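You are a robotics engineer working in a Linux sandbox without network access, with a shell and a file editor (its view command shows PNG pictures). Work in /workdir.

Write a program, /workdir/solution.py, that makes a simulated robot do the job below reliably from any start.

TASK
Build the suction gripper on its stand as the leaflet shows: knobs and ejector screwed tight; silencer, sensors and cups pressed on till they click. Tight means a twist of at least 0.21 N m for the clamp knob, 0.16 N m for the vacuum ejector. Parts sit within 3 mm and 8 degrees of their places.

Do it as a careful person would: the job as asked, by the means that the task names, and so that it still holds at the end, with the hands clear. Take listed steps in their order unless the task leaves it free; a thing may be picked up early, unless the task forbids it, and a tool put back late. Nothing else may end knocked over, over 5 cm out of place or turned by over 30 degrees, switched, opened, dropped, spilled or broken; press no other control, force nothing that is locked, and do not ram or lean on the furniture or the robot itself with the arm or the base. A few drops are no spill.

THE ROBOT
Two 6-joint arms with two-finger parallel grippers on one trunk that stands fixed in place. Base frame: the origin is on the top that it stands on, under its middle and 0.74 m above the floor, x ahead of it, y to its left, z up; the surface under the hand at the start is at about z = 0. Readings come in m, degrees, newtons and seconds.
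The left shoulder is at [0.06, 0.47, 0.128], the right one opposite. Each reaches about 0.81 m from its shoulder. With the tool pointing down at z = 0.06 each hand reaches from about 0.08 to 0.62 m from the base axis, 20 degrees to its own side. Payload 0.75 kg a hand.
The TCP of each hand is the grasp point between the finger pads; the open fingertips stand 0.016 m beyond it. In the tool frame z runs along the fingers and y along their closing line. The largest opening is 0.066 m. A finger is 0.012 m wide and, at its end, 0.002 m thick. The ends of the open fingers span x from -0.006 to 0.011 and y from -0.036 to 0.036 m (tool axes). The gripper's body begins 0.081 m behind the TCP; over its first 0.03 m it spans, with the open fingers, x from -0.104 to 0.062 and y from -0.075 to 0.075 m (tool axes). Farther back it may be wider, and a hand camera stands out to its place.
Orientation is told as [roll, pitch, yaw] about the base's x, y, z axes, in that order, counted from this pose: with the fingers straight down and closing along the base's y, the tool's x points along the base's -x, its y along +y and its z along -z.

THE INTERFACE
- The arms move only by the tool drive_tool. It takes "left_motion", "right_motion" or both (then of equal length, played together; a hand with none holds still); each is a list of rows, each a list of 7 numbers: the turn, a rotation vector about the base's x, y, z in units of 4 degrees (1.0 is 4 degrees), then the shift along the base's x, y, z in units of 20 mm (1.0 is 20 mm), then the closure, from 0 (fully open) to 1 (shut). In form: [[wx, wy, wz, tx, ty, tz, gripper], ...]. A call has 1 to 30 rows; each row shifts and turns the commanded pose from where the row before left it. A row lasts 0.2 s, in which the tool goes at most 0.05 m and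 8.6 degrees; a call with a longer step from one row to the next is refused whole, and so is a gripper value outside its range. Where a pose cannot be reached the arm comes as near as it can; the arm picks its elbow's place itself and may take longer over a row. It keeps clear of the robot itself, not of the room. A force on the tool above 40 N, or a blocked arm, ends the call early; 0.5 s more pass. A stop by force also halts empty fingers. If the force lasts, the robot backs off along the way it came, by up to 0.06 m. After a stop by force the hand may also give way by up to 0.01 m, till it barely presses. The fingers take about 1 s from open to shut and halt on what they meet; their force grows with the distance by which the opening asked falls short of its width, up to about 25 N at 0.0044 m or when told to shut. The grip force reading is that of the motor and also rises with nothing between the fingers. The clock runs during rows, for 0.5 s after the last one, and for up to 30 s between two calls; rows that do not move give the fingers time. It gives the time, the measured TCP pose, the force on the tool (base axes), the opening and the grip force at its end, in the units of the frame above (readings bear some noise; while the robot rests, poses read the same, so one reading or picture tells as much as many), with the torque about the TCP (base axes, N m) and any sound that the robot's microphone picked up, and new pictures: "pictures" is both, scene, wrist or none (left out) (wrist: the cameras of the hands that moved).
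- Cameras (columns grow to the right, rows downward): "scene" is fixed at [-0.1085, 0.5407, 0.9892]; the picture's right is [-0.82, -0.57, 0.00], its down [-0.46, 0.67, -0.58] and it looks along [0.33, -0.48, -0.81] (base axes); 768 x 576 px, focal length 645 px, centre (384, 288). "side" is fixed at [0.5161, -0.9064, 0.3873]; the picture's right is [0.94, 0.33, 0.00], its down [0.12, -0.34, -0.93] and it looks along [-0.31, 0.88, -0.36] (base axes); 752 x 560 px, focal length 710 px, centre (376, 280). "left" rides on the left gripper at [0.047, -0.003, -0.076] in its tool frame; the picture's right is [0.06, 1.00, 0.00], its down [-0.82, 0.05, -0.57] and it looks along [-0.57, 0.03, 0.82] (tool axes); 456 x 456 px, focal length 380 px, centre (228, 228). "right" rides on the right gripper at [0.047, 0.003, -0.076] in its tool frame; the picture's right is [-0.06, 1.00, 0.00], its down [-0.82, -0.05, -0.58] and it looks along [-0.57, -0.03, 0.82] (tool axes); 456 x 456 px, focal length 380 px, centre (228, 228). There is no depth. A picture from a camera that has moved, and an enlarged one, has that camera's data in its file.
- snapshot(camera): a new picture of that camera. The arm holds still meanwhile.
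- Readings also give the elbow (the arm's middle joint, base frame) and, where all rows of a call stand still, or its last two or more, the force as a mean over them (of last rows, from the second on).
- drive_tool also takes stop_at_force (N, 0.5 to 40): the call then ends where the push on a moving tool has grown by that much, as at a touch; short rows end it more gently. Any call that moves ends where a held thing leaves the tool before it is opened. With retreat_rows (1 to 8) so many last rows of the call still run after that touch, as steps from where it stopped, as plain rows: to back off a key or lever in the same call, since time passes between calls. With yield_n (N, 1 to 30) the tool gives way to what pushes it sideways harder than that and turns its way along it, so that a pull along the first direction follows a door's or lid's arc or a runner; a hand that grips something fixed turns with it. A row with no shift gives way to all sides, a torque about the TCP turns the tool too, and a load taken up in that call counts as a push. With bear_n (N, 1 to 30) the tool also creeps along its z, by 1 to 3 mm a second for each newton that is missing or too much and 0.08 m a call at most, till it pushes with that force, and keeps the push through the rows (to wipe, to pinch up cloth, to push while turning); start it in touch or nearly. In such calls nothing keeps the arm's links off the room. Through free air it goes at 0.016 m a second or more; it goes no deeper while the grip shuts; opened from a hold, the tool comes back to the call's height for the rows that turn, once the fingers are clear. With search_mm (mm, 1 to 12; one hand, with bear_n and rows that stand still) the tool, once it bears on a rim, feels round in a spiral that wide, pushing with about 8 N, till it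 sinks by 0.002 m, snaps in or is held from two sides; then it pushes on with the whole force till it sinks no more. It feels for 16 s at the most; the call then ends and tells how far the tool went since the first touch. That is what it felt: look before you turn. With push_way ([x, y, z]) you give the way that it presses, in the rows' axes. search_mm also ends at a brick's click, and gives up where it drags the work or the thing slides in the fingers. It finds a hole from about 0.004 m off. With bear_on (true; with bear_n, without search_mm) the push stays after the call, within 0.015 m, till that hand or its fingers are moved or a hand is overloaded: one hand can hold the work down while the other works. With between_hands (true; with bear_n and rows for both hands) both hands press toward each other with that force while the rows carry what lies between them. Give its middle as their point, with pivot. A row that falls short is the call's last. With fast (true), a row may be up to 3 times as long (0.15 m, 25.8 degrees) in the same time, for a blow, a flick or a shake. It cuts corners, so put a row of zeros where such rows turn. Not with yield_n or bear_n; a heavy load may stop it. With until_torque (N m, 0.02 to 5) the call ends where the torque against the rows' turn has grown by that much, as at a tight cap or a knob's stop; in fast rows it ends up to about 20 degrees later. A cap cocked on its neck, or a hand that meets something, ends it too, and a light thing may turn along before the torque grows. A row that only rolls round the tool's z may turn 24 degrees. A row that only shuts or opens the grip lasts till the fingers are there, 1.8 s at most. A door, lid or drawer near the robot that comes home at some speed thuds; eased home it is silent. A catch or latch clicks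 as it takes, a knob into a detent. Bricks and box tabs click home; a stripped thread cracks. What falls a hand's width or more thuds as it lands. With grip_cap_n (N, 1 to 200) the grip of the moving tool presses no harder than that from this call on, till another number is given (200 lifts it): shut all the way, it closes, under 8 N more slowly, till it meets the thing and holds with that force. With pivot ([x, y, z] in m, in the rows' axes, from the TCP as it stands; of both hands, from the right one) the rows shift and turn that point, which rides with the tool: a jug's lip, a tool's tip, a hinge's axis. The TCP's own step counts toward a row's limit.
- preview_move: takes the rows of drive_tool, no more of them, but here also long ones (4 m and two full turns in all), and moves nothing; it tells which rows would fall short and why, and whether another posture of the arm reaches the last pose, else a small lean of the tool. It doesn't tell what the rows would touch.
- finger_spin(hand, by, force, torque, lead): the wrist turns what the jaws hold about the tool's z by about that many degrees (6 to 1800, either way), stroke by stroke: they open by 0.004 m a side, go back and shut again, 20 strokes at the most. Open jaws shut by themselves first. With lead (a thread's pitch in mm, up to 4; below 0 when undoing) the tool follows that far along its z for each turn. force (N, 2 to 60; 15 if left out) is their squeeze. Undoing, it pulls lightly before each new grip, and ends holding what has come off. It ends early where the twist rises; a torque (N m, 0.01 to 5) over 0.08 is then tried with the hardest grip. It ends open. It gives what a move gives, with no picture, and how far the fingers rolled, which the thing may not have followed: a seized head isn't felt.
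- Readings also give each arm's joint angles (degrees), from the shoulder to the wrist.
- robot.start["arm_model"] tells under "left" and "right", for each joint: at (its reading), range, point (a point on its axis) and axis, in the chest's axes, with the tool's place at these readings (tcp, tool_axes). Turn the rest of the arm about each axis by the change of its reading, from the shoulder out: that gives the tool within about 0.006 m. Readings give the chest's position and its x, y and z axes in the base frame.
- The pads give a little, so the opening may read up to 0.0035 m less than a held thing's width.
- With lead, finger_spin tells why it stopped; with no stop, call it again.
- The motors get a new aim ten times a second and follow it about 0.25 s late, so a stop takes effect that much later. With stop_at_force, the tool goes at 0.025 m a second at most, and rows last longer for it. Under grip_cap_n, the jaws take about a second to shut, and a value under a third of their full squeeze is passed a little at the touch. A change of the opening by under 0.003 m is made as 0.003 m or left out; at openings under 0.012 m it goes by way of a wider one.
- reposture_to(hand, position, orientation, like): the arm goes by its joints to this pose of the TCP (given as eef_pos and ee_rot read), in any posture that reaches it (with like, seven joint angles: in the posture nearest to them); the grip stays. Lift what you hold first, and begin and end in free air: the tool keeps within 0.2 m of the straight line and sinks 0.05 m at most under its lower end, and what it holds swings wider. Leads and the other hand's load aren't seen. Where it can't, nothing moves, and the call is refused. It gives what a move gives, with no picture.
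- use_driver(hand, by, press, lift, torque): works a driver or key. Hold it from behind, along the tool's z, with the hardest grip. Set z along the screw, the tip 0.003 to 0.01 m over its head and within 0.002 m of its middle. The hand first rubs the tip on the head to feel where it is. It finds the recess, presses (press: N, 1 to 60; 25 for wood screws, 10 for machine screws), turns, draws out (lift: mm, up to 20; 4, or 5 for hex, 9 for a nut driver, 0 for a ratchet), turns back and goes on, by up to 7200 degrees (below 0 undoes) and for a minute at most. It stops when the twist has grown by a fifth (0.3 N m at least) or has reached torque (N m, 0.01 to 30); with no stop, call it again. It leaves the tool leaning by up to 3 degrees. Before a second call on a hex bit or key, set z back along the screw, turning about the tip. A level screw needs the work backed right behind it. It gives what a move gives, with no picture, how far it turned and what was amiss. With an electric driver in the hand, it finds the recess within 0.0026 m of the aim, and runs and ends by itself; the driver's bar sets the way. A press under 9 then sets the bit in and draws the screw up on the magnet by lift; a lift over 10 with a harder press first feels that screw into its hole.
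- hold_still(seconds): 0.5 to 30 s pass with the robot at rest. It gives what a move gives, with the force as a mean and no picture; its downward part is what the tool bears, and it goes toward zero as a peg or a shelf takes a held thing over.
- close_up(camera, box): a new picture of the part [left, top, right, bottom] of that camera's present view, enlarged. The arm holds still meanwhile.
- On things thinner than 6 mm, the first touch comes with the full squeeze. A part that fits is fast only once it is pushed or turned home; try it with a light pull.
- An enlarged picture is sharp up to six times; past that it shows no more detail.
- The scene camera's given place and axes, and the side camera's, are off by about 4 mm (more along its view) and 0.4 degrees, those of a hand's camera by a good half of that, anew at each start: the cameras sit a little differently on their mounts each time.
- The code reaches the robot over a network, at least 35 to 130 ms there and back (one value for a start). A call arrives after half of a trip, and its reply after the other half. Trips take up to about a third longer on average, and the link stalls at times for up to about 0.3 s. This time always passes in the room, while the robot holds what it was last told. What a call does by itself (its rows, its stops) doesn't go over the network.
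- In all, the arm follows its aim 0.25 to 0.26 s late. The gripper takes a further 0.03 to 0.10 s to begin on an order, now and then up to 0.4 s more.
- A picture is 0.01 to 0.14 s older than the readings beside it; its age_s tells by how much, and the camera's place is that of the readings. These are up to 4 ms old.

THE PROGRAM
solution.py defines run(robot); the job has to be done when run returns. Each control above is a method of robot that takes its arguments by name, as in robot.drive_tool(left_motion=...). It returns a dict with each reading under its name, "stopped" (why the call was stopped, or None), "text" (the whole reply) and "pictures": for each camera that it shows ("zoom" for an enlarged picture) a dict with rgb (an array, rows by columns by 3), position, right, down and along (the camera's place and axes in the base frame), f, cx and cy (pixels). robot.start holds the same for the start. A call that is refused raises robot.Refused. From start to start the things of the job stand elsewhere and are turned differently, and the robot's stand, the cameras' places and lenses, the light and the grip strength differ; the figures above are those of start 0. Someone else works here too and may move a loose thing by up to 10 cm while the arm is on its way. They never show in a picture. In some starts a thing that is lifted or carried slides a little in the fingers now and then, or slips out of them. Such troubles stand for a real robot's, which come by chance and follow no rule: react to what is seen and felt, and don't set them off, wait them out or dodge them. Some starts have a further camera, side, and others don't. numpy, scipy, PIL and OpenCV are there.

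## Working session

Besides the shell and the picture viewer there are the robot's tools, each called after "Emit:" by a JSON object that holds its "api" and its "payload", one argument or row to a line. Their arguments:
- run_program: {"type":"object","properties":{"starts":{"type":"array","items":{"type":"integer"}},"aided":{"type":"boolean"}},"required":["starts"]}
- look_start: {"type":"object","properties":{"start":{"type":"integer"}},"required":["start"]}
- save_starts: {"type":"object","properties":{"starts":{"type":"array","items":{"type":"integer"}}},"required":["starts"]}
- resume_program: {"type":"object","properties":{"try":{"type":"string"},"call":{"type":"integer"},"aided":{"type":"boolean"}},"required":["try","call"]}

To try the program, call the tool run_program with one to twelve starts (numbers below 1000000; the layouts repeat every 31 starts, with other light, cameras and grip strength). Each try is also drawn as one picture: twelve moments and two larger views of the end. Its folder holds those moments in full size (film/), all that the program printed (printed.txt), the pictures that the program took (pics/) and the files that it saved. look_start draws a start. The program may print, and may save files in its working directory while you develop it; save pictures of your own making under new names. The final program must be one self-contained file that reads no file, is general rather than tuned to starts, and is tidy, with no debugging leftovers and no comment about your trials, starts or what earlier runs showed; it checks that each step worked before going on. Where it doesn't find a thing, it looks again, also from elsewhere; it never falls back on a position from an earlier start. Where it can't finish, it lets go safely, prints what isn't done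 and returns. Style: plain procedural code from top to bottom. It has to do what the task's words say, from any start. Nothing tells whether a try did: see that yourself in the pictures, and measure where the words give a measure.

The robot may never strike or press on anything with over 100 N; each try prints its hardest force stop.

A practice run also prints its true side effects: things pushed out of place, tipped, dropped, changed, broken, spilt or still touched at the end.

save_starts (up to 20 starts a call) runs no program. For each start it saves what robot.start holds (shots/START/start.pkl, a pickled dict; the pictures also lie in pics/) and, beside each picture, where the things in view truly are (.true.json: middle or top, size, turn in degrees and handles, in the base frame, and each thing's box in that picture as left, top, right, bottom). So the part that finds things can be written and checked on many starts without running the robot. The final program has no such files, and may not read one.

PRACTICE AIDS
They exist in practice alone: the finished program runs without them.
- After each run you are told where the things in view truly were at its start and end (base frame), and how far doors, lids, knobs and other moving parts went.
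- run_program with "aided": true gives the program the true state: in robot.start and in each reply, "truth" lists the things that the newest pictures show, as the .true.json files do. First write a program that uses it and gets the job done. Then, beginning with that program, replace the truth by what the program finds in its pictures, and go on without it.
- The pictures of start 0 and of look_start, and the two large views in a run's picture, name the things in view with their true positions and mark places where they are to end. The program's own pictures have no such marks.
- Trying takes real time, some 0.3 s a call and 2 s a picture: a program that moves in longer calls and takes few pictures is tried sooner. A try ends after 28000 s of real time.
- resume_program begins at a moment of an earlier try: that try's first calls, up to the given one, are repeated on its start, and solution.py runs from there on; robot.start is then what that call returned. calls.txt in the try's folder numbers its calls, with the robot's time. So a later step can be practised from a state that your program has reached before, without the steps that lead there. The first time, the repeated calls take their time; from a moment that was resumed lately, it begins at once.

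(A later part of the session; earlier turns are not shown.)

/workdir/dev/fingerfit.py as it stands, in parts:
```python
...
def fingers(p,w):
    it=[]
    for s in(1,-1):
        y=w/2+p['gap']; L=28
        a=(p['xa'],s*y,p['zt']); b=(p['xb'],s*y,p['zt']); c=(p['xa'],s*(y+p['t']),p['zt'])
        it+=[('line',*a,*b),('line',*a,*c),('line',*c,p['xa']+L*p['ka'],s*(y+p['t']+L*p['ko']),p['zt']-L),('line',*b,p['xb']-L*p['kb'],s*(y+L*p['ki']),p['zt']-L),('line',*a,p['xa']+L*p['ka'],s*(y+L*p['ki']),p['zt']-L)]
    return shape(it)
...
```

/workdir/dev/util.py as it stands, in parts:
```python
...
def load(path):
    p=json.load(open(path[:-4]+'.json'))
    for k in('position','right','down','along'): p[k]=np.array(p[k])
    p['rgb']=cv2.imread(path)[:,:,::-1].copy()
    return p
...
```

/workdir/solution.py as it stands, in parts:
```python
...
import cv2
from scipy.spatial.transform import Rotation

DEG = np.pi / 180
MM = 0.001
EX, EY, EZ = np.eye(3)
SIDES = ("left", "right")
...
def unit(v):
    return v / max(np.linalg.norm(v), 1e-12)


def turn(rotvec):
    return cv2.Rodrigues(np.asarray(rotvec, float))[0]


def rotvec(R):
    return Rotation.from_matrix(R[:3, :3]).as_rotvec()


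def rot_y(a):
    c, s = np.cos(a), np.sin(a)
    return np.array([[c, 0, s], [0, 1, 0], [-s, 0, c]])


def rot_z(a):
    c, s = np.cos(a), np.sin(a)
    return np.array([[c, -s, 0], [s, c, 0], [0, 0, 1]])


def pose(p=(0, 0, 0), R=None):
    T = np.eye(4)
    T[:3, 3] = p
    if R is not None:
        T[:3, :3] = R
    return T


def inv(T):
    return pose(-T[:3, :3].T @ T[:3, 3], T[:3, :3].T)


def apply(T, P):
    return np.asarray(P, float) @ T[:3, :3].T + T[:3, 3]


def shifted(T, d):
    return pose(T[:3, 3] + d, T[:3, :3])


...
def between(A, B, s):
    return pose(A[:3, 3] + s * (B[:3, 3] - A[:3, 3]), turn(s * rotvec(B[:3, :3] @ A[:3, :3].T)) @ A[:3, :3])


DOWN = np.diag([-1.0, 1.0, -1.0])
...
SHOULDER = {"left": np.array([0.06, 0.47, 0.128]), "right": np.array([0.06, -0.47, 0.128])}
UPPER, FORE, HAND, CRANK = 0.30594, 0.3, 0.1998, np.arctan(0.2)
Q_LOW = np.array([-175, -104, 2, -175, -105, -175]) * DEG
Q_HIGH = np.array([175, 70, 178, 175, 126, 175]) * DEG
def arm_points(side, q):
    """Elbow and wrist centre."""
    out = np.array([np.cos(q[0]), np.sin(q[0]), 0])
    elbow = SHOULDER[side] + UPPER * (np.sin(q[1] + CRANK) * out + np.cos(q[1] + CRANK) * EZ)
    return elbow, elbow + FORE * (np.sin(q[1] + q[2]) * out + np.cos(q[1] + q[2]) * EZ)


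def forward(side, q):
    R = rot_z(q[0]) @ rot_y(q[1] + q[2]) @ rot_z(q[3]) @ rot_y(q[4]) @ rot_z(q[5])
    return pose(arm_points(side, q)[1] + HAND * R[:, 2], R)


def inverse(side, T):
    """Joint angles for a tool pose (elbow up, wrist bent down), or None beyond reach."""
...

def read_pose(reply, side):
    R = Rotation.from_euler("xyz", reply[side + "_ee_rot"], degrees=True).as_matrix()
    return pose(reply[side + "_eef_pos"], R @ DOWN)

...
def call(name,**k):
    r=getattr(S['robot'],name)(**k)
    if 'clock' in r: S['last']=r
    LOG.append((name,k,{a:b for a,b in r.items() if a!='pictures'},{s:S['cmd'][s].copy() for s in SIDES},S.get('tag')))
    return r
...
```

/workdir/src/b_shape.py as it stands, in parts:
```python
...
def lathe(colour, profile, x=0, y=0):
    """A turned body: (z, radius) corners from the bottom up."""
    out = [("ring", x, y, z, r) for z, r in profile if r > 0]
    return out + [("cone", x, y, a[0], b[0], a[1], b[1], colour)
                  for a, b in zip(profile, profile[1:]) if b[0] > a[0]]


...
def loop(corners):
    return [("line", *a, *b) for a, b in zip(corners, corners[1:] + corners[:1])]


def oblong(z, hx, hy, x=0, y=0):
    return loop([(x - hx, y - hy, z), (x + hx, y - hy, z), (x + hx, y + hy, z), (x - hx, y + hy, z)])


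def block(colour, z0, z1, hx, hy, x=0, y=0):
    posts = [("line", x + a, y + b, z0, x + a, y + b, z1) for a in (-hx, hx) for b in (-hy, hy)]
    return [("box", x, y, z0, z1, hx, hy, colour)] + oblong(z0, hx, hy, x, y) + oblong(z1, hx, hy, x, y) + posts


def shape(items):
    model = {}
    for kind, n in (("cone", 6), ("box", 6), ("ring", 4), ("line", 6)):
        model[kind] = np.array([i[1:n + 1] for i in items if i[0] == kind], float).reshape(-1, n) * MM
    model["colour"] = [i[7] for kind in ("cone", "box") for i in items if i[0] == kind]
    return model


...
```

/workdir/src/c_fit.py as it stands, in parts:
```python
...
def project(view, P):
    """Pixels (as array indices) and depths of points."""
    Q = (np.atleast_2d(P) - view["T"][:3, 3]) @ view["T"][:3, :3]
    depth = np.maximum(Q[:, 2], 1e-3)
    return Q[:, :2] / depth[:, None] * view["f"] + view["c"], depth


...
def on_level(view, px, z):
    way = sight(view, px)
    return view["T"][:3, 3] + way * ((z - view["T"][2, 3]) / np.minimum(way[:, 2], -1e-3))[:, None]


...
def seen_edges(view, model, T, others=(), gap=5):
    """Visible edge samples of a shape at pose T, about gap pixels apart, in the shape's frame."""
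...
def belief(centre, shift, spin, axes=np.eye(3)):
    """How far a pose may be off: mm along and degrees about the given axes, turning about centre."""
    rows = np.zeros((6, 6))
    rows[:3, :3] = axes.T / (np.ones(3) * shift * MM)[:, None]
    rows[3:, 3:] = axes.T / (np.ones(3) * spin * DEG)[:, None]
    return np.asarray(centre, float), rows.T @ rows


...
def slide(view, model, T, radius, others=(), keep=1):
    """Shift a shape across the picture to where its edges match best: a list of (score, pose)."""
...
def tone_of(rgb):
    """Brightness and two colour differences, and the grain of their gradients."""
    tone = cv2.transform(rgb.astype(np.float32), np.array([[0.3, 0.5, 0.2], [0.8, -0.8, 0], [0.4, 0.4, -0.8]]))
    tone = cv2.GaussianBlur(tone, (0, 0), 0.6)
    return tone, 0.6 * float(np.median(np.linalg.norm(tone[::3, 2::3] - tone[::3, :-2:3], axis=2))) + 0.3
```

View /workdir/tmp/a.png

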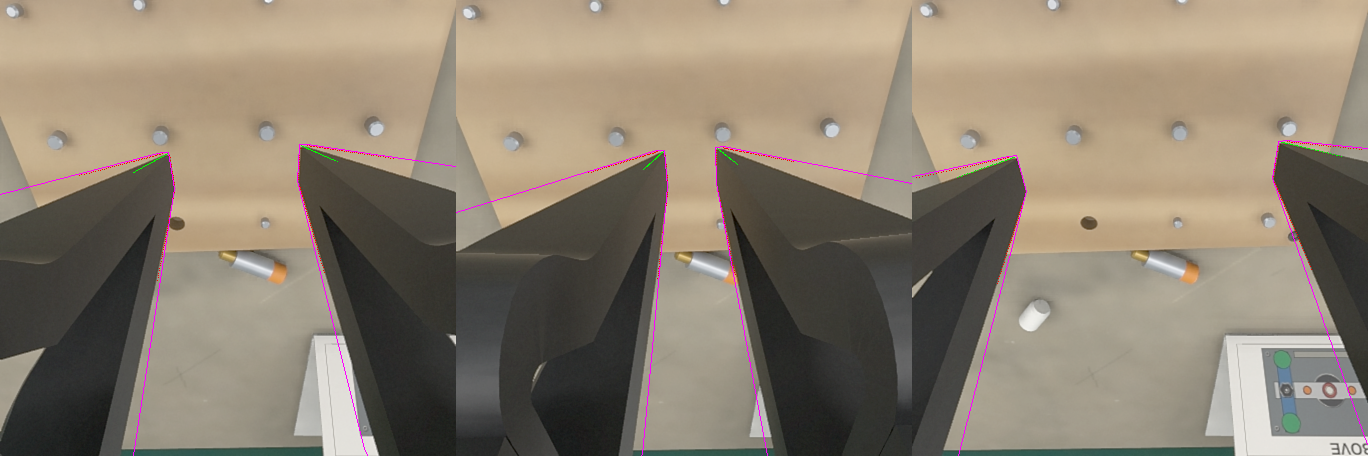

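```bash
cd /workdir; cat > src/d_models.py <<'E'

# ---------------------------------------------------------------- the fixtures, the parts and the hand (mm)

PAIR = (1, -1)
STAND = shape(
    block("grey", 0, 12, 79.1, 124.1) + rod("black", 12, 35.1, 30.9) + oblong(12.2, 6.6, 60, -68, 0)
    + [i for s in PAIR for i in lathe("steel", [(35.1, 3.9), (44, 3.9), (46.1, 2.5)], 0, 21 * s)
       + block("black", 12, 35.8, 14.8, 9.8, 0, 85 * s)]
    + [i for s in PAIR for t in PAIR for i in rod("black", 12, 55.5, 6.8, 58 * t, 85 * s)
       + [("ring", 68 * t, 113 * s, 12.8, 4.5)]])
TRAY = shape(
    block("wood", 0, 14, 89, 120) + [("ring", 80 * t, 110 * s, 14.8, 4.5) for s in PAIR for t in PAIR]
    + [i for y in (-90, -30, 30, 90) for i in rod("steel", 14, 20, 3, -64.5, y) + rod("steel", 14, 21, 4, 0, y)]
    + rod("steel", 14, 20, 3, 64.5, 30) + rod("steel", 14, 21, 4.2, 64.5, 90)
    + [("ring", 64.5, y, 14, 6) for y in (-90, -30)])
LEAFLET = shape(loop([(0, -209, 2), (0, 209, 2), (150.6, 209, 262.3), (150.6, -209, 262.3)]))
LEAFLET_BULK = [(shape(block("white", 0, 302, 6, 211, 5, 0)), pose(R=rot_y(30 * DEG))),
                (shape(block("white", 0, 12, 110, 211, 115, 0) + block("white", 0, 110, 60, 211, 135, 0)), pose())]
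TRUNK = shape(rod("robot", 0, 45, 56) + rod("robot", 45, 110, 46) + rod("robot", 110, 800, 30, -8, 0)
              + [i for s in PAIR for i in rod("robot", 0, 12, 104, 60, 470 * s) + rod("robot", 12, 78, 56, 60, 470 * s)
                 + rod("robot", 78, 160, 42, 60, 470 * s) + block("robot", 0, 45, 80, 52, -60, 470 * s)])


def finger_edges(width):
    return shape([line for s in PAIR for y in [s * width / MM / 2] for line in (
        ("line", 9, y, 16, -1.4, y, 16), ("line", 9, y, 16, 17.4, y + 2.24 * s, -12),
        ("line", -1.4, y, 16, -10.4, y + 2.24 * s, -12))])


def finger_corners(width, s):
    corners = np.array([(9, 0, 16), (-1.4, 0, 16), (9, 2, 16), (23, 5, -36), (25, 5, -46), (25, 22, -46),
                        (19, 18, -24), (-27, 5, -40), (-27, 22, -40), (-20, 5, -75), (20, 5, -60), (20, 22, -60)])
    return (corners * MM + [0, width / 2, 0]) * [1, s, 1]


def finger_cloud():
    """Points on one finger, y counted from its gripping face."""
    points = []
    for back in (0, 3, 6, 10, 14, 19, 25, 32, 40, 48, 56, 66, 78, 90):
        low, high = (-1.4 - 0.45 * back, 9 + 0.28 * back) if back < 60 else (-27, 27) if back < 70 else (-20, 20)
        for x in np.linspace(low, high, 4 if back < 12 else 6):
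            points += [(x, 0.08 * min(back, 60), 16 - back), (x, min(1.5 + 0.42 * back, 23), 16 - back)]
    return np.array(points) * MM


FINGER = finger_cloud()
PALM = np.array([(x, y, -92, 12) for x in (-8, 8) for y in range(-66, 67, 12)]
                + [(x, y, -101, 6) for x in (-30, 30) for y in range(-60, 61, 15)]
                + [(52, 0, -84, 14), (38, 0, -93, 8), (-8, 0, -130, 36), (-8, 0, -165, 36), (0, 0, -200, 40)]
                + [(x, y, z, 11) for x, z in ((-101, -112), (-109, -126), (-86, -122), (-72, -133), (-55, -142))
                   for y in (-15, 0, 15)]) * MM

E
cat > src/f_room.py <<'E'

# ---------------------------------------------------------------- what the program knows, and clearances

S = {}


def fixtures():
    return [(STAND, S["stand"]), (TRAY, S["tray"])]


def solids(things):
    """All cones and boxes of some placed shapes: centres, axes, half sizes, roundness and reach."""
    centres, axes, halves, rounds = [], [], [], []
    for model, T in things:
        for rows, is_round in ((model["cone"], True), (model["box"], False)):
            half = rows[:, 4:].max(1, initial=0)[:, None] * [1, 1] if is_round else rows[:, 4:]
            centres.append(apply(T, np.c_[rows[:, :2], rows[:, 2:4].mean(1)]))
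            halves.append(np.c_[half, (rows[:, 3] - rows[:, 2]) / 2])
            axes += [T[:3, :3]] * len(rows)
            rounds += [is_round] * len(rows)
    centres, axes, halves = np.vstack(centres), np.array(axes), np.vstack(halves)
    return centres, axes, halves, np.array(rounds), np.einsum("mij,mj->mi", abs(axes), halves)


def room(but=()):
    """Everything that a hand has to keep off, except the given parts."""
    things = fixtures() + [(TRUNK, pose())] + [(model, S["leaflet"] @ T) for model, T in LEAFLET_BULK]
    return solids(things + [(KINDS[p["kind"]]["bulk"], p["T"]) for p in S["parts"] if all(p is not b for b in but)])


def distance(space, P, radius=0.0, far=0.03):
    """The least gap between balls round the points P and the solids of a room."""
    centres, axes, halves, rounds, reach = space
    pad = far + np.max(radius)
    near = ((centres + reach > P.min(0) - pad) & (centres - reach < P.max(0) + pad)).all(1)
    if not near.any():
        return far
    local = abs((P[None] - centres[near, None]) @ axes[near])
    out = local - halves[near, None]
    rings = rounds[near]
    out[rings, :, 0] = np.hypot(local[rings, :, 0], local[rings, :, 1]) - halves[near][rings, :1]
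    out[rings, :, 1] = -1
    gaps = np.sqrt((np.maximum(out, 0) ** 2).sum(2)) + np.minimum(out.max(2), 0)
    return min(far, float((gaps - radius).min()))


def finger_points(width):
    one = FINGER + [0, width / 2, 0]
    return np.vstack([one, one * [1, -1, 1]])


def finger_gap(space, T, width):
    return distance(space, apply(T, finger_points(width)))


def body_gap(space, side, T, q):
    """The least gap of the hand's body and the forearm to the room, the table, the upper arm and the other hand."""
    elbow, wrist = arm_points(side, q)
    palm, radius = apply(T, PALM[:, :3]), PALM[:, 3]
    forearm = wrist + np.linspace(0.15, 1, 7)[:, None] * (elbow - wrist)
    upper = SHOULDER[side] + np.linspace(0.15, 0.7, 6)[:, None] * (elbow - SHOULDER[side])
    other = apply(S["at"]["left" if side == "right" else "right"], [[0, 0, -0.11]])
    return min(distance(space, palm, radius), distance(space, forearm, 0.035), (palm[:, 2] - radius).min(),
               (np.linalg.norm(palm[:, None] - upper, axis=2) - radius[:, None]).min() - 0.03,
               (np.linalg.norm(palm - other, axis=1) - radius).min() - 0.13)


def reach(side, T, spare=3 * DEG):
    """Joint angles for a true tool pose, if the arm gets there with room to spare."""
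    q = inverse(side, T)
    if q is None or q[2] < 29 * DEG or q[4] < 18 * DEG:
        return None
    read = q - S["offsets"][side]
    return q if (read > Q_LOW + spare).all() and (read < Q_HIGH - spare).all() else None

E
cat > src/g_move.py <<'E'

# ---------------------------------------------------------------- moving the arms

OPEN = 0.066
SLACK = np.array([0.14, 0.70, 0.45, 0.22, 0.22, 0.22]) * DEG    # how far each joint trails its command, by friction


def call(name, **arguments):
    reply = getattr(S["robot"], name)(**arguments)
    if "left_eef_pos" in reply:
        S["reply"] = reply
        for side in SIDES:
            q = inverse(side, read_pose(reply, side))
            S["q"][side] = S["q"][side] if q is None else q
        update_hands()
    return reply


def update_hands():
    S["at"] = {side: forward(side, S["q"][side] + S["offsets"][side]) for side in SIDES}


def opening(side):
    return S["reply"][side + "_grip_width"]


def row(A, B, side):
    return [float(v) for v in (*rotvec(B[:3, :3] @ A[:3, :3].T) / (4 * DEG), *(B[:3, 3] - A[:3, 3]) / 0.02,
                               S["closure"][side])]


def rows_to(A, B, side):
    n = int(max(np.linalg.norm(B[:3, 3] - A[:3, 3]) / 0.049, np.linalg.norm(rotvec(B @ inv(A))) / (8.5 * DEG))) + 1
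    return [row(between(A, B, i / n), between(A, B, (i + 1) / n), side) for i in range(n)]


def follow(side, path, rest=0, **options):
    """Drive along true joint angles, leading each joint by what its friction takes."""
    begin = S["q"][side]
    lead = S["lead"][side].copy()
    rows, before, aim = [], begin, forward(side, begin + SLACK * lead)
    for q in path:
        q = q - S["offsets"][side]
        lead = np.clip(lead + (q - before) / (0.06 * DEG + 0.06 * SLACK), -1, 1)
        ahead = forward(side, q + SLACK * lead)
        rows += rows_to(aim, ahead, side)
        before, aim = q, ahead
    rows += [row(aim, aim, side)] * rest
    pictures = options.pop("pictures", None)
    while rows:
        now, rows = (rows, []) if len(rows) <= 30 else (rows[:26], rows[26:])
        wanted = {"pictures": pictures} if pictures and not rows else {}
        reply = call("drive_tool", **{side + "_motion": now}, **options, **wanted)
        if reply["stopped"]:
            S["lead"][side] = np.zeros(6)
            return reply
    stuck = abs(S["q"][side] - begin) < 0.08 * DEG
    S["lead"][side] = np.where(stuck, np.clip(lead + (before - S["q"][side]) / SLACK, -1, 1), lead)
    return reply


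def eased(n):
    s = np.arange(1, n + 1) / n
    return 0.6 * s + 0.2 * (1 - np.cos(np.pi * s))


def swing(side, q0, q1):
    """An even path in joint space."""
    samples = [forward(side, q0 + s * (q1 - q0)) for s in np.linspace(0, 1, 5)]
    n = max(max(np.linalg.norm(b[:3, 3] - a[:3, 3]) / 0.036, np.linalg.norm(rotvec(b @ inv(a))) / (6.5 * DEG))
            for a, b in zip(samples, samples[1:]))
    return [q0 + s * (q1 - q0) for s in eased(int(4 * n) + 1)]


def line(side, A, B, pace=0.02):
    """Joint angles along a straight line, or None if some of it is out of reach."""
    n = int(max(np.linalg.norm(B[:3, 3] - A[:3, 3]) / pace, np.linalg.norm(rotvec(B @ inv(A))) / (5 * DEG))) + 1
    path = [inverse(side, between(A, B, s)) for s in eased(n)]
    return None if any(q is None for q in path) else path


def straight(side, T, pace=0.02, **options):
    path = line(side, S["at"][side], T, pace)
    if path is None:
        raise RuntimeError("a straight move is out of reach")
    return follow(side, path, **options)


def path_gap(space, side, path, width):
    held = S["held"][side]
    gap = 1.0
    for q in path:
        T = forward(side, q)
        gap = min(gap, body_gap(space, side, T, q), finger_gap(space, T, width), T[2, 3] - 0.016)
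        if held:
            points = apply(T @ held["in_hand"], KINDS[held["kind"]]["skin"])
            gap = min(gap, distance(space, points), points[:, 2].min())
        if gap < 0:
            break
    return gap


def raised(side, q, height, most=0.57):
    """The same wrist angles with the wrist at least so high, drawn in as far as that needs."""
    T = forward(side, q)
    out = (T[:3, 3] - HAND * T[:3, 2] - SHOULDER[side])
    rise = max(height - T[2, 3], 0)
    radius = np.hypot(*out[:2])
    inward = radius - np.clip(radius, 0.22, min(most, np.sqrt(max(0.585 ** 2 - (out[2] + rise) ** 2, 0.05))))
    up = inverse(side, shifted(T, rise * EZ - inward * unit(out * [1, 1, 0])))
    if up is None:
        return q
    up[3:] = np.where(abs(up[3:] - q[3:]) > 1, q[3:], up[3:])
    return np.clip(up, Q_LOW + S["offsets"][side] + 2 * DEG, Q_HIGH + S["offsets"][side] - 2 * DEG)


def route(side, goal, space):
    """The lowest way through free air to some joint angles."""
    here = S["q"][side] + S["offsets"][side]
    width = max(opening(side), OPEN * (1 - S["closure"][side]))
    wanted = min(0.018, 0.75 * min(path_gap(space, side, [q], width) for q in (here, goal)))
    ways = [[]]
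    for most in (0.57, 0.45, 0.33):
        for height in (0.11, 0.15, 0.19, 0.24):
            a, b = raised(side, here, height, most), raised(side, goal, height, most)
            ways += [[a], [b], [a, b], [a, np.r_[a[:3], b[3:]], b], [a, np.r_[b[:3], a[3:]], b]]
    best = None
    for vias in ways:
        stops = [here] + vias + [goal]
        path = [q for a, b in zip(stops, stops[1:]) if abs(a - b).max() > 1e-6 for q in swing(side, a, b)] or [goal]
        gap = path_gap(space, side, path, width)
        if gap >= wanted:
            return path
        if best is None or gap > best[0]:
            best = gap, path
    if best[0] < min(wanted, 0.004):
        raise RuntimeError("no clear way for the %s arm" % side)
    return best[1]


def travel(side, T, **options):
    held = S["held"][side]
    return follow(side, route(side, inverse(side, T), room([held])), **options)


def set_opening(side, width):
    S["closure"][side] = float(np.clip(1 - width / OPEN, 0, 1))


def grip(side, width, **options):
    set_opening(side, width)
    return call("drive_tool", **{side + "_motion": [[0, 0, 0, 0, 0, 0, S["closure"][side]]]}, **options)


def tool_pose(p, yaw=0.0, tilt=0.0):
    """Fingers down, then leant so that the camera's side comes down, then turned about the vertical."""
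    return pose(p, rot_z(yaw) @ rot_y(-tilt) @ DOWN)


def park(side):
    T = tool_pose(SHOULDER[side] + [0.27, 0.04 if side == "left" else -0.04, 0.14])
    if np.linalg.norm(S["at"][side][:3, 3] - T[:3, 3]) > 0.04:
        travel(side, T)

E
cat > src/h_look.py <<'E'

# ---------------------------------------------------------------- hand cameras and calibration

def camera_pose(picture):
    u, _, v = np.linalg.svd(np.c_[picture["right"], picture["down"], picture["along"]])
    return pose(picture["position"], u @ v)


def view_of(picture, T):
    tone, grain = tone_of(picture["rgb"])
    return {"T": T, "f": picture["f"], "c": np.array([picture["cx"], picture["cy"]]) - 0.5, "rgb": picture["rgb"],
            "tone": tone, "grain": grain, "free": np.ones(tone.shape[:2], np.uint8)}


def hand_view(side, picture, masked=True):
    """A hand camera's picture with the camera's true pose; the fingers are blanked out."""
    q = inverse(side, camera_pose(picture) @ inv(S["told_mount"][side]))
    tool = forward(side, q + S["offsets"][side])
    view = view_of(picture, tool @ S["mount"][side])
    view.update(side=side, q=q, tool=tool)
    for s in PAIR if masked else ():
        corners = project(view, apply(tool, finger_corners(opening(side), s)))[0]
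        hull = cv2.convexHull(np.clip(corners, -20000, 20000).round().astype(np.int32))
        cv2.fillConvexPoly(view["free"], hull, 0)
        cv2.polylines(view["free"], [hull], True, 0, 3 + int(picture["f"] / 130))
    return view


def snap(side):
    return hand_view(side, call("snapshot", camera=side)["pictures"][side])


def zoom(view, points, margin=14):
    """An enlarged picture of some points, from where the hand stands."""
    px = project(view, points)[0]
    size = view["free"].shape[0]
    half = np.clip((px.max(0) - px.min(0)).max() / 2 + margin, 55, size / 2)
    u, v = np.clip((px.max(0) + px.min(0)) / 2, half, size - half)
    box = [int(u - half), int(v - half), int(u - half) + int(2 * half), int(v - half) + int(2 * half)]
    return hand_view(view["side"], call("close_up", camera=view["side"], box=box)["pictures"]["zoom"])


def find_fingers(side, picture):
    """Where the camera sits, by the outline of the open fingers."""
    view = view_of(picture, S["mount"][side])
    model = finger_edges(opening(side))
    guess = slide(view, model, pose(), 36)[0][1]
    T, agree, _, _ = fit([view], model, guess, belief([0, 0, 0.016], 4, 0.05), reaches=(6, 5, 4, 3, 2, 1.2, 1.2))
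    if agree > 0.75:
        S["finger_marks"].append((side, apply(inv(view["T"]) @ T, [0.004, 0, 0.016])))


def calibrated(x):
    """The stand, the tray, the joint offsets and the camera mounts that a parameter vector stands for."""
    stand = pose((x[0], x[1], 0), rot_z(x[2]))
    out = {"stand": stand, "tray": stand @ pose((x[3], x[4], 0), rot_z(x[5])), "offsets": {}, "mount": {}}
    for side, p in zip(SIDES, (x[6:18], x[18:30])):
        told = S["told_mount"][side]
        out["offsets"][side] = p[:6]
        out["mount"][side] = pose(told[:3, 3] + p[6:9], turn(p[9:]) @ told[:3, :3])
    return out


def sighting_misfit(state, sighting):
    side, q, name, seen, root = sighting
    camera = forward(side, q + state["offsets"][side]) @ state["mount"][side]
    error = inv(seen) @ inv(camera) @ state[name]
    return root @ np.r_[error[:3, 3], cv2.Rodrigues(error[:3, :3])[0][:, 0]]


def calibrate():
    """Solve for the joint offsets, the camera mounts and the fixtures' places from all sightings so far."""
    arm = np.r_[np.array([1, 0.6, 0.6, 3, 3, 3]) * DEG, [3 * MM] * 3, [0.25 * DEG] * 3]
    doubt = np.r_[0.2, 0.2, 10 * DEG, 0.03, 0.03, 5 * DEG, arm, arm]
    usual = np.r_[0.3, 0, 0, 0.01, -0.3, np.zeros(25)]
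    x = S["x"]
    for _ in range(3):
        states = [calibrated(x + 1e-6 * e) for e in np.vstack([np.zeros(30), np.eye(30)])]
        H, g = np.diag(doubt ** -2), (usual - x) / doubt ** 2
        terms = [(s[0], lambda state, s=s: sighting_misfit(state, s)) for s in S["sightings"]]
        terms += [(side, lambda state, side=side, mark=mark:
                   (apply(state["mount"][side], mark) - [0.004, 0, 0.016]) / np.array([0.3, 0.3, 0.8]) / MM)
                  for side, mark in S["finger_marks"]]
        for side, misfit in terms:
            r, J = misfit(states[0]), np.zeros((30, 6))
            for k in [*range(6), *(range(6, 18) if side == "left" else range(18, 30))]:
                J[k, :len(r)] = (misfit(states[k + 1]) - r) / 1e-6
            weight = 1 / (1 + r @ r / 40) if len(S["sightings"]) > 4 else 1
            H += weight * J @ J.T
            g -= weight * J[:, :len(r)] @ r
        step = np.linalg.solve(H, g)
        x = x + step
        if abs(step).max() < 2e-4:
            break
    S.update(calibrated(x), x=x)
    update_hands()


def note_sighting(view, name, T, info):
    """Keep a fixture's pose as a camera saw it, with its weight in the fixture's own frame."""
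    axes = np.kron(np.eye(2), T[:3, :3])
    arm = apply(inv(T), view["T"][:3, 3])
    lever = np.eye(6)
    lever[:3, 3:] = np.cross(np.eye(3), arm)
    noise = lever @ np.diag(np.r_[[0.25 * MM] * 3, [0.06 * DEG] * 3] ** 2) @ lever.T
    root = np.linalg.cholesky(np.linalg.inv(6 * axes.T @ np.linalg.inv(info) @ axes + noise)).T
    S["sightings"].append((view["side"], view["q"], name, inv(view["T"]) @ T, root))


def search_fixture(view, model, T, radius, yaws, scales=(0,)):
    """A fixture's pose in a picture whose camera pose is only roughly known."""
    tries = []
    for yaw in yaws:
        for scale in scales:
            guess = shifted(T @ pose(R=rot_z(yaw * DEG)), scale * (T[:3, 3] - view["T"][:3, 3]))
            tries += slide(view, model, guess, radius, keep=2)
    tries.sort(key=lambda t: -t[0])
    fits = [fit([view], model, guess, belief(guess[:3, 3], 20, 6), reaches=(6, 5, 4, 3, 2, 1.2, 1.2))
            for _, guess in tries[:4]]
    return max(fits, key=lambda f: f[1]) if fits else (T, 0, 0, None)


def sight_fixtures(view):
    """Use a view for the calibration, if it shows the stand or the tray."""
    side = view["side"]
    known = sum(s[0] == side for s in S["sightings"])
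    found = False
    for name, model in (("stand", STAND), ("tray", TRAY)):
        if len(seen_edges(view, model, S[name])[0]) < 130 or (name == "tray" and not known):
            continue
        if known >= 3:
            T, agree, count, info = search_fixture(view, model, S[name], 14, (0,))
        else:
            T, agree, count, info = search_fixture(view, model, S[name], 50 if known else 150, (-8, -4, 0, 4, 8),
                                                   (-0.06, 0, 0.06))
        if agree > 0.58 and count > 110:
            note_sighting(view, name, T, info)
            found = True
    if found:
        calibrate()
        view["tool"] = forward(side, view["q"] + S["offsets"][side])
        view["T"] = view["tool"] @ S["mount"][side]
    return found


SWEET = unit(np.array([-0.33, 0, 1.0]))    # the line of sight just clear of the fingertips, in the tool's axes


def look_pose(side, point, distances, yaws, tilts, space):
    """The handiest tool pose that shows a point, or None."""
    here = S["q"][side] + S["offsets"][side]
    options = []
    for rank, far in enumerate(distances):
        for order, tilt in enumerate(tilts):
            for yaw in yaws:
                T = tool_pose((0, 0, 0), yaw, tilt)
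                T[:3, 3] = point - T[:3, :3] @ (S["mount"][side][:3, 3] + far * SWEET)
                q = reach(side, T)
                if q is not None:
                    options.append((rank + 0.7 * order + abs(q - here).max() + 0.3 * abs(q[5]), T, q))
    for _, T, q in sorted(options, key=lambda o: o[0]):
        if path_gap(space, side, [q], OPEN) > 0.015:
            return T
    return None


ALL_ROUND = np.arange(-180, 180, 20) * DEG


def look(side, point, distances=(0.17, 0.21, 0.26), yaws=ALL_ROUND, tilts=(0, 0.3, -0.3, 0.6)):
    """Go and take a picture of a point; None if the arm has no pose for that."""
    T = look_pose(side, np.asarray(point, float), distances, yaws, tilts, room([S["held"][side]]))
    if T is None:
        return None
    if not S["held"][side]:
        set_opening(side, OPEN)
    return hand_view(side, travel(side, T, rest=2, pictures="wrist")["pictures"][side])


def begin(robot):
    start = robot.start
    S.update(robot=robot, reply=start, parts=[], sightings=[], finger_marks=[],
             q={side: inverse(side, read_pose(start, side)) for side in SIDES},
             told_mount={side: inv(read_pose(start, side)) @ camera_pose(start["pictures"][side]) for side in SIDES},
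             lead={side: np.zeros(6) for side in SIDES}, closure=dict.fromkeys(SIDES, 0.0), held=dict.fromkeys(SIDES),
             x=np.r_[0.3, 0, 0, 0.01, -0.3, np.zeros(25)], leaflet=pose((0.6, 0, 0)))
    S.update(calibrated(S["x"]))
    update_hands()
    for side in SIDES:
        find_fingers(side, start["pictures"][side])
    calibrate()


def level_search(view, model, centre, radius):
    """The pose of a fixture that stands on the table, from a fixed camera."""
    tries = []
    for yaw in range(-12, 13, 4):
        tries += slide(view, model, pose((*centre, 0), rot_z(yaw * DEG)), radius, keep=2)
    tries.sort(key=lambda t: -t[0])
    fits = []
    for _, T in tries[:5]:
        p = on_level(view, project(view, T[:3, 3])[0], 0)[0]
        fits.append(fit([view], model, pose(p, T[:3, :3]), belief(p, (20, 20, 2), (0.3, 0.3, 6)),
                        reaches=(6, 5, 4, 3, 2, 1.2, 1.2)))
    return max(fits, key=lambda f: f[1]) if fits else (None, 0)


def scene_view():
    picture = call("snapshot", camera="scene")["pictures"]["scene"]
    return view_of(picture, camera_pose(picture))


def find_fixtures():
    view = scene_view()
    T, agree = level_search(view, STAND, (0.29, 0.03), 0.16 * view["f"] / np.linalg.norm(view["T"][:3, 3] - [0.3, 0, 0]))[:2]
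    if agree > 0.5:
        S["x"][:3] = T[0, 3], T[1, 3], rotvec(T)[2]
        S.update(calibrated(S["x"]))
    T, agree = level_search(view, LEAFLET, S["stand"][:2, 3] + [0.2, 0], 80)[:2]
    S["leaflet"] = T if agree > 0.5 else shifted(S["stand"], [0.17, 0, 0])


def calibrate_arm(side):
    """Look at the stand from several sides until the arm's true pose is known."""
    toward = np.arctan2(*(S["stand"][:3, 3] - SHOULDER[side])[1::-1])
    out = 1 if side == "left" else -1
    for turned, tilt, far in ((0, 0, 0.28), (60, -0.3, 0.24), (120, 0.2, 0.22), (40, 0.5, 0.2), (-20, 0.5, 0.2),
                              (-70, 0.2, 0.22), (-110, -0.3, 0.24), (-40, -0.3, 0.2)):
        yaws = toward + (turned * out + np.array([0, 15, -15, 30, -30])) * DEG
        view = look(side, apply(S["stand"], [0, 0.03 * out, 0.02]), (far, far + 0.04, far - 0.03), yaws,
                    (tilt, tilt + 0.2, tilt - 0.2))
        if view:
            find_fingers(side, {"rgb": view["rgb"], "f": view["f"], "cx": view["c"][0] + 0.5, "cy": view["c"][1] + 0.5})
            sight_fixtures(view)

E
cat > dev/hook.py <<'E'

# ---- development hooks (not part of the final program)
import pickle as _pk, os as _os, traceback as _tb
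_LOG=open('log.pkl','wb'); _TXT=open('notes.txt','w'); _N=[0]; _call=call
def note(*a):
    print('%4d %6.1f'%(_N[0],S['reply']['clock']),*[np.round(x,2).tolist() if isinstance(x,np.ndarray) else round(float(x),3) if isinstance(x,(float,np.floating)) else x for x in a],file=_TXT,flush=True)
def _state(): return {k:v for k,v in S.items() if k not in('robot','reply','views')}
def call(name,**k):
    r=_call(name,**k); _N[0]+=1
    if 'truth' in r and r['truth']: S['truth']=r['truth']
    _pk.dump(('call',_N[0],name,k,{a:b for a,b in r.items() if a!='pictures'},{s:S['at'][s] for s in SIDES},{s:S['lead'][s].copy() for s in SIDES}),_LOG); _LOG.flush()
    if r.get('stopped'): note('STOPPED',name,r['stopped'])
    for key in r:
        if 'sound' in key or 'heard' in key: note('SOUND',name,key,r[key])
    return r
_hv=hand_view
def hand_view(side,picture,masked=True):
    v=_hv(side,picture,masked); v['n']=_N[0]
    _pk.dump(('view',_N[0],{k:v[k] for k in('T','f','c','side','q','tool')},opening(side),np.array(picture['position']),[{a:b for a,b in p.items()} for p in S['parts']],{k:S[k] for k in('stand','tray','leaflet')}),_LOG); _LOG.flush()
    return v
_follow=follow
def follow(side,path,rest=0,**o):
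    r=_follow(side,path,rest,**o)
    _pk.dump(('follow',_N[0],side,np.array(path),S['q'][side]+S['offsets'][side],bool(S['held'][side])),_LOG)
    return r
def checkpoint(): _pk.dump((_state(),_N[0]),open('cp_%d.pkl'%_N[0],'wb')); note('checkpoint')
def restore(robot,path):
    st,n=_pk.load(open(path,'rb')); S.update(st); S['robot']=robot; S['reply']=robot.start; _N[0]=n
E
cat > dev/exp3.py <<'E'
KINDS={}
def run(robot):
    begin(robot)
    truth=robot.start['truth']; pickle_truth=truth
    for side in SIDES: park(side)
    find_fixtures(); note('stand',S['stand'][:2,3]*1000,'leaflet',S['leaflet'][:2,3]*1000)
    things={}
    for t in (truth if isinstance(truth,list) else [x for v in truth.values() for x in v]): things[(t['name'],tuple(t['centre']))]=t
    for side in SIDES:
        calibrate_arm(side); note(side,len(S['sightings']),S['offsets'][side]/DEG,S['x'][:6]*1000,[round(float(np.linalg.norm(sighting_misfit(S,s))),1) for s in S['sightings']])
        if side=='right':
            for yaw,tilt in((0,0),(1.2,.3),(-1.2,.3),(2.2,0)):
                v=look(side,S['tray'][:3,3],(.22,.26),yaw+np.array([0,.3,-.3]),(tilt,0))
                if v: note('tray',sight_fixtures(v))
        done={}
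        for t in things.values():
            c=np.array(t['centre']); key=(t['name'],t['tilt']//30)
            if (c[1]>.05)!=(side=='left') or key in done or (side=='left' and t['name'] not in('tool spine','cross arm','clamp knob')): continue
            if np.hypot(*(c-SHOULDER[side])[:2])<.2: continue
            done[key]=1; size=max(t['size']); toward=np.arctan2(*(c-SHOULDER[side])[1::-1])
            for yaw,tilt in((-1.5,.5),(0,0),(1.5,.55)):
                v=look(side,c,(.14+size*.5,.18+size*.5),toward+yaw+np.array([0,.3,-.3,.6,-.6]),(tilt,tilt-.2,0))
                if v is None: continue
                z=zoom(v,c+size*.5*np.vstack([np.eye(3),-np.eye(3)])*[1,1,min(1,.04/size)]); note('part',t['name'],c*1000,t['tilt'],t['yaw'])
        if side=='right' and 'EXTRA' in globals():
            for c in EXTRA:
                c=np.array(c); toward=np.arctan2(*(c-SHOULDER[side])[1::-1])
                if np.linalg.norm(S['stand'][:2,3]-[.322,-.041])>.01: continue
                for yaw,tilt in((-1.5,.5),(-.6,.3),(.5,.4),(1.5,.55)):
                    v=look(side,c,(.16,.2),toward+yaw+np.array([0,.3,-.3,.6,-.6]),(tilt,tilt-.2,0))
                    if v: zoom(v,c+.02*np.vstack([np.eye(3),-np.eye(3)])); note('part','silencer',c*1000,90,0)
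        park(side)
    note(S['offsets']['left']/DEG,S['offsets']['right']/DEG,S['x'][:6]*1000,[round(float(np.linalg.norm(sighting_misfit(S,s))),1) for s in S['sightings']])
    checkpoint()
EXTRA=[(.337,.015,.021)]
E
cat > dev/build.sh <<'E'
#!/bin/bash
cd /workdir; cat src/[a-y]_*.py dev/hook.py "$@" > solution.py; python3 -m py_compile solution.py && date
E
chmod +x dev/build.sh; dev/build.sh dev/exp3.py
cat > dev/fake.py <<'E'
# crude kinematic stand-in for the robot: catches programming errors before a real try
import sys,os,pickle,json,glob,numpy as np
st=int(sys.argv[1]); start=pickle.load(open(f'/workdir/shots/{st}/start.pkl','rb'))
start['truth']=[t for f in glob.glob(f'/workdir/shots/{st}/pics/*.true.json') for t in json.load(open(f))['things']]
os.chdir('/workdir/tmp'); G={}; exec(open('/workdir/solution.py').read(),G)
class R:
    Refused=KeyError
    def __init__(s): s.start=start; s.T={k:G['read_pose'](start,k) for k in G['SIDES']}; s.M={k:G['inv'](s.T[k])@G['camera_pose'](start['pictures'][k]) for k in s.T}; s.t=0; s.w=dict(left=.066,right=.066)
    def pic(s,c):
        p=dict(start['pictures'][c])
        if c in s.T: T=s.T[c]@s.M[c]; p.update(position=T[:3,3],right=T[:3,0],down=T[:3,1],along=T[:3,2])
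        return p
    def rep(s,pics):
        r=dict(start); r['pictures']=pics; r['clock']=s.t
        for k,T in s.T.items(): r[k+'_eef_pos']=list(T[:3,3]); r[k+'_ee_rot']=list(G['Rotation'].from_matrix(T[:3,:3]@G['DOWN']).as_euler('xyz',degrees=True)); r[k+'_grip_width']=s.w[k]
        return r
    def drive_tool(s,pictures=None,**k):
        pics={}
        for side in s.T:
            for w in k.get(side+'_motion',[]):
                assert np.linalg.norm(w[:3])*4<8.6 and np.linalg.norm(w[3:6])*.02<.05 and len(k[side+'_motion'])<=30
                s.T[side]=G['pose'](s.T[side][:3,3]+np.array(w[3:6])*.02,G['turn'](np.array(w[:3])*4*np.pi/180)@s.T[side][:3,:3]); s.t+=.2; s.w[side]=.066*(1-w[6])
                if pictures: pics[side]=s.pic(side)
        s.t+=.6; return s.rep(pics)
    def snapshot(s,camera): return dict(pictures={camera:s.pic(camera)},stopped=None)
    def close_up(s,camera,box): return dict(pictures={'zoom':s.pic(camera)},stopped=None)
G['run'](R()); print(open('notes.txt').read()[-1500:])
E
time python3 dev/fake.py 1
```

```text
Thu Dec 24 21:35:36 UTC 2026
t tool spine [89.0, 173.0, 23.0] 0 -112.0
  17   36.6 part tool spine [89.0, 173.0, 23.0] 0 -112.0
  19   41.4 part cross arm [395.0, 141.0, 25.0] 0 56.0
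  21   43.8 part cross arm [395.0, 141.0, 25.0] 0 56.0
  23   48.0 part cross arm [395.0, 141.0, 25.0] 0 56.0
  25   53.6 part clamp knob [250.0, 128.0, 10.0] 0 -150.0
  27   56.0 part clamp knob [250.0, 128.0, 10.0] 0 -150.0
  29   60.2 part clamp knob [250.0, 128.0, 10.0] 0 -150.0
  38   85.8 right 0 [0.0, 0.0, 0.0, 0.0, 0.0, 0.0] [314.7, -38.77, -2.42, 10.0, -300.0, 0.0] []
  39   90.4 tray False
  40   92.8 tray False
  41   97.2 tray False
  42  103.2 tray False
  44  108.0 part stem spring [267.0, -187.0, 13.0] 0 -131.0
  46  110.4 part stem spring [267.0, -187.0, 13.0] 0 -131.0
  48  114.6 part stem spring [267.0, -187.0, 13.0] 0 -131.0
  50  119.6 part pan sensor [312.0, -203.0, 8.0] 90 -22.0
  52  122.0 part pan sensor [312.0, -203.0, 8.0] 90 -22.0
  54  126.2 part pan sensor [312.0, -203.0, 8.0] 90 -22.0
  57  135.4 part suction cup [270.0, -82.0, 24.0] 0 -98.0
  59  137.8 part suction cup [270.0, -82.0, 24.0] 0 -98.0
  61  142.0 part suction cup [270.0, -82.0, 24.0] 0 -98.0
  63  147.0 part silencer [337.0, 15.0, 21.0] 90 0
  65  148.4 part silencer [337.0, 15.0, 21.0] 90 0
  67  151.0 part silencer [337.0, 15.0, 21.0] 90 0
  69  154.0 part silencer [337.0, 15.0, 21.0] 90 0
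  70  158.6 [0.0, 0.0, 0.0, 0.0, 0.0, 0.0] [0.0, 0.0, 0.0, 0.0, 0.0, 0.0] [314.7, -38.77, -2.42, 10.0, -300.0, 0.0] []
  70  158.6 checkpoint

real	0m3.544s
user	0m3.564s
sys	0m0.093s
```

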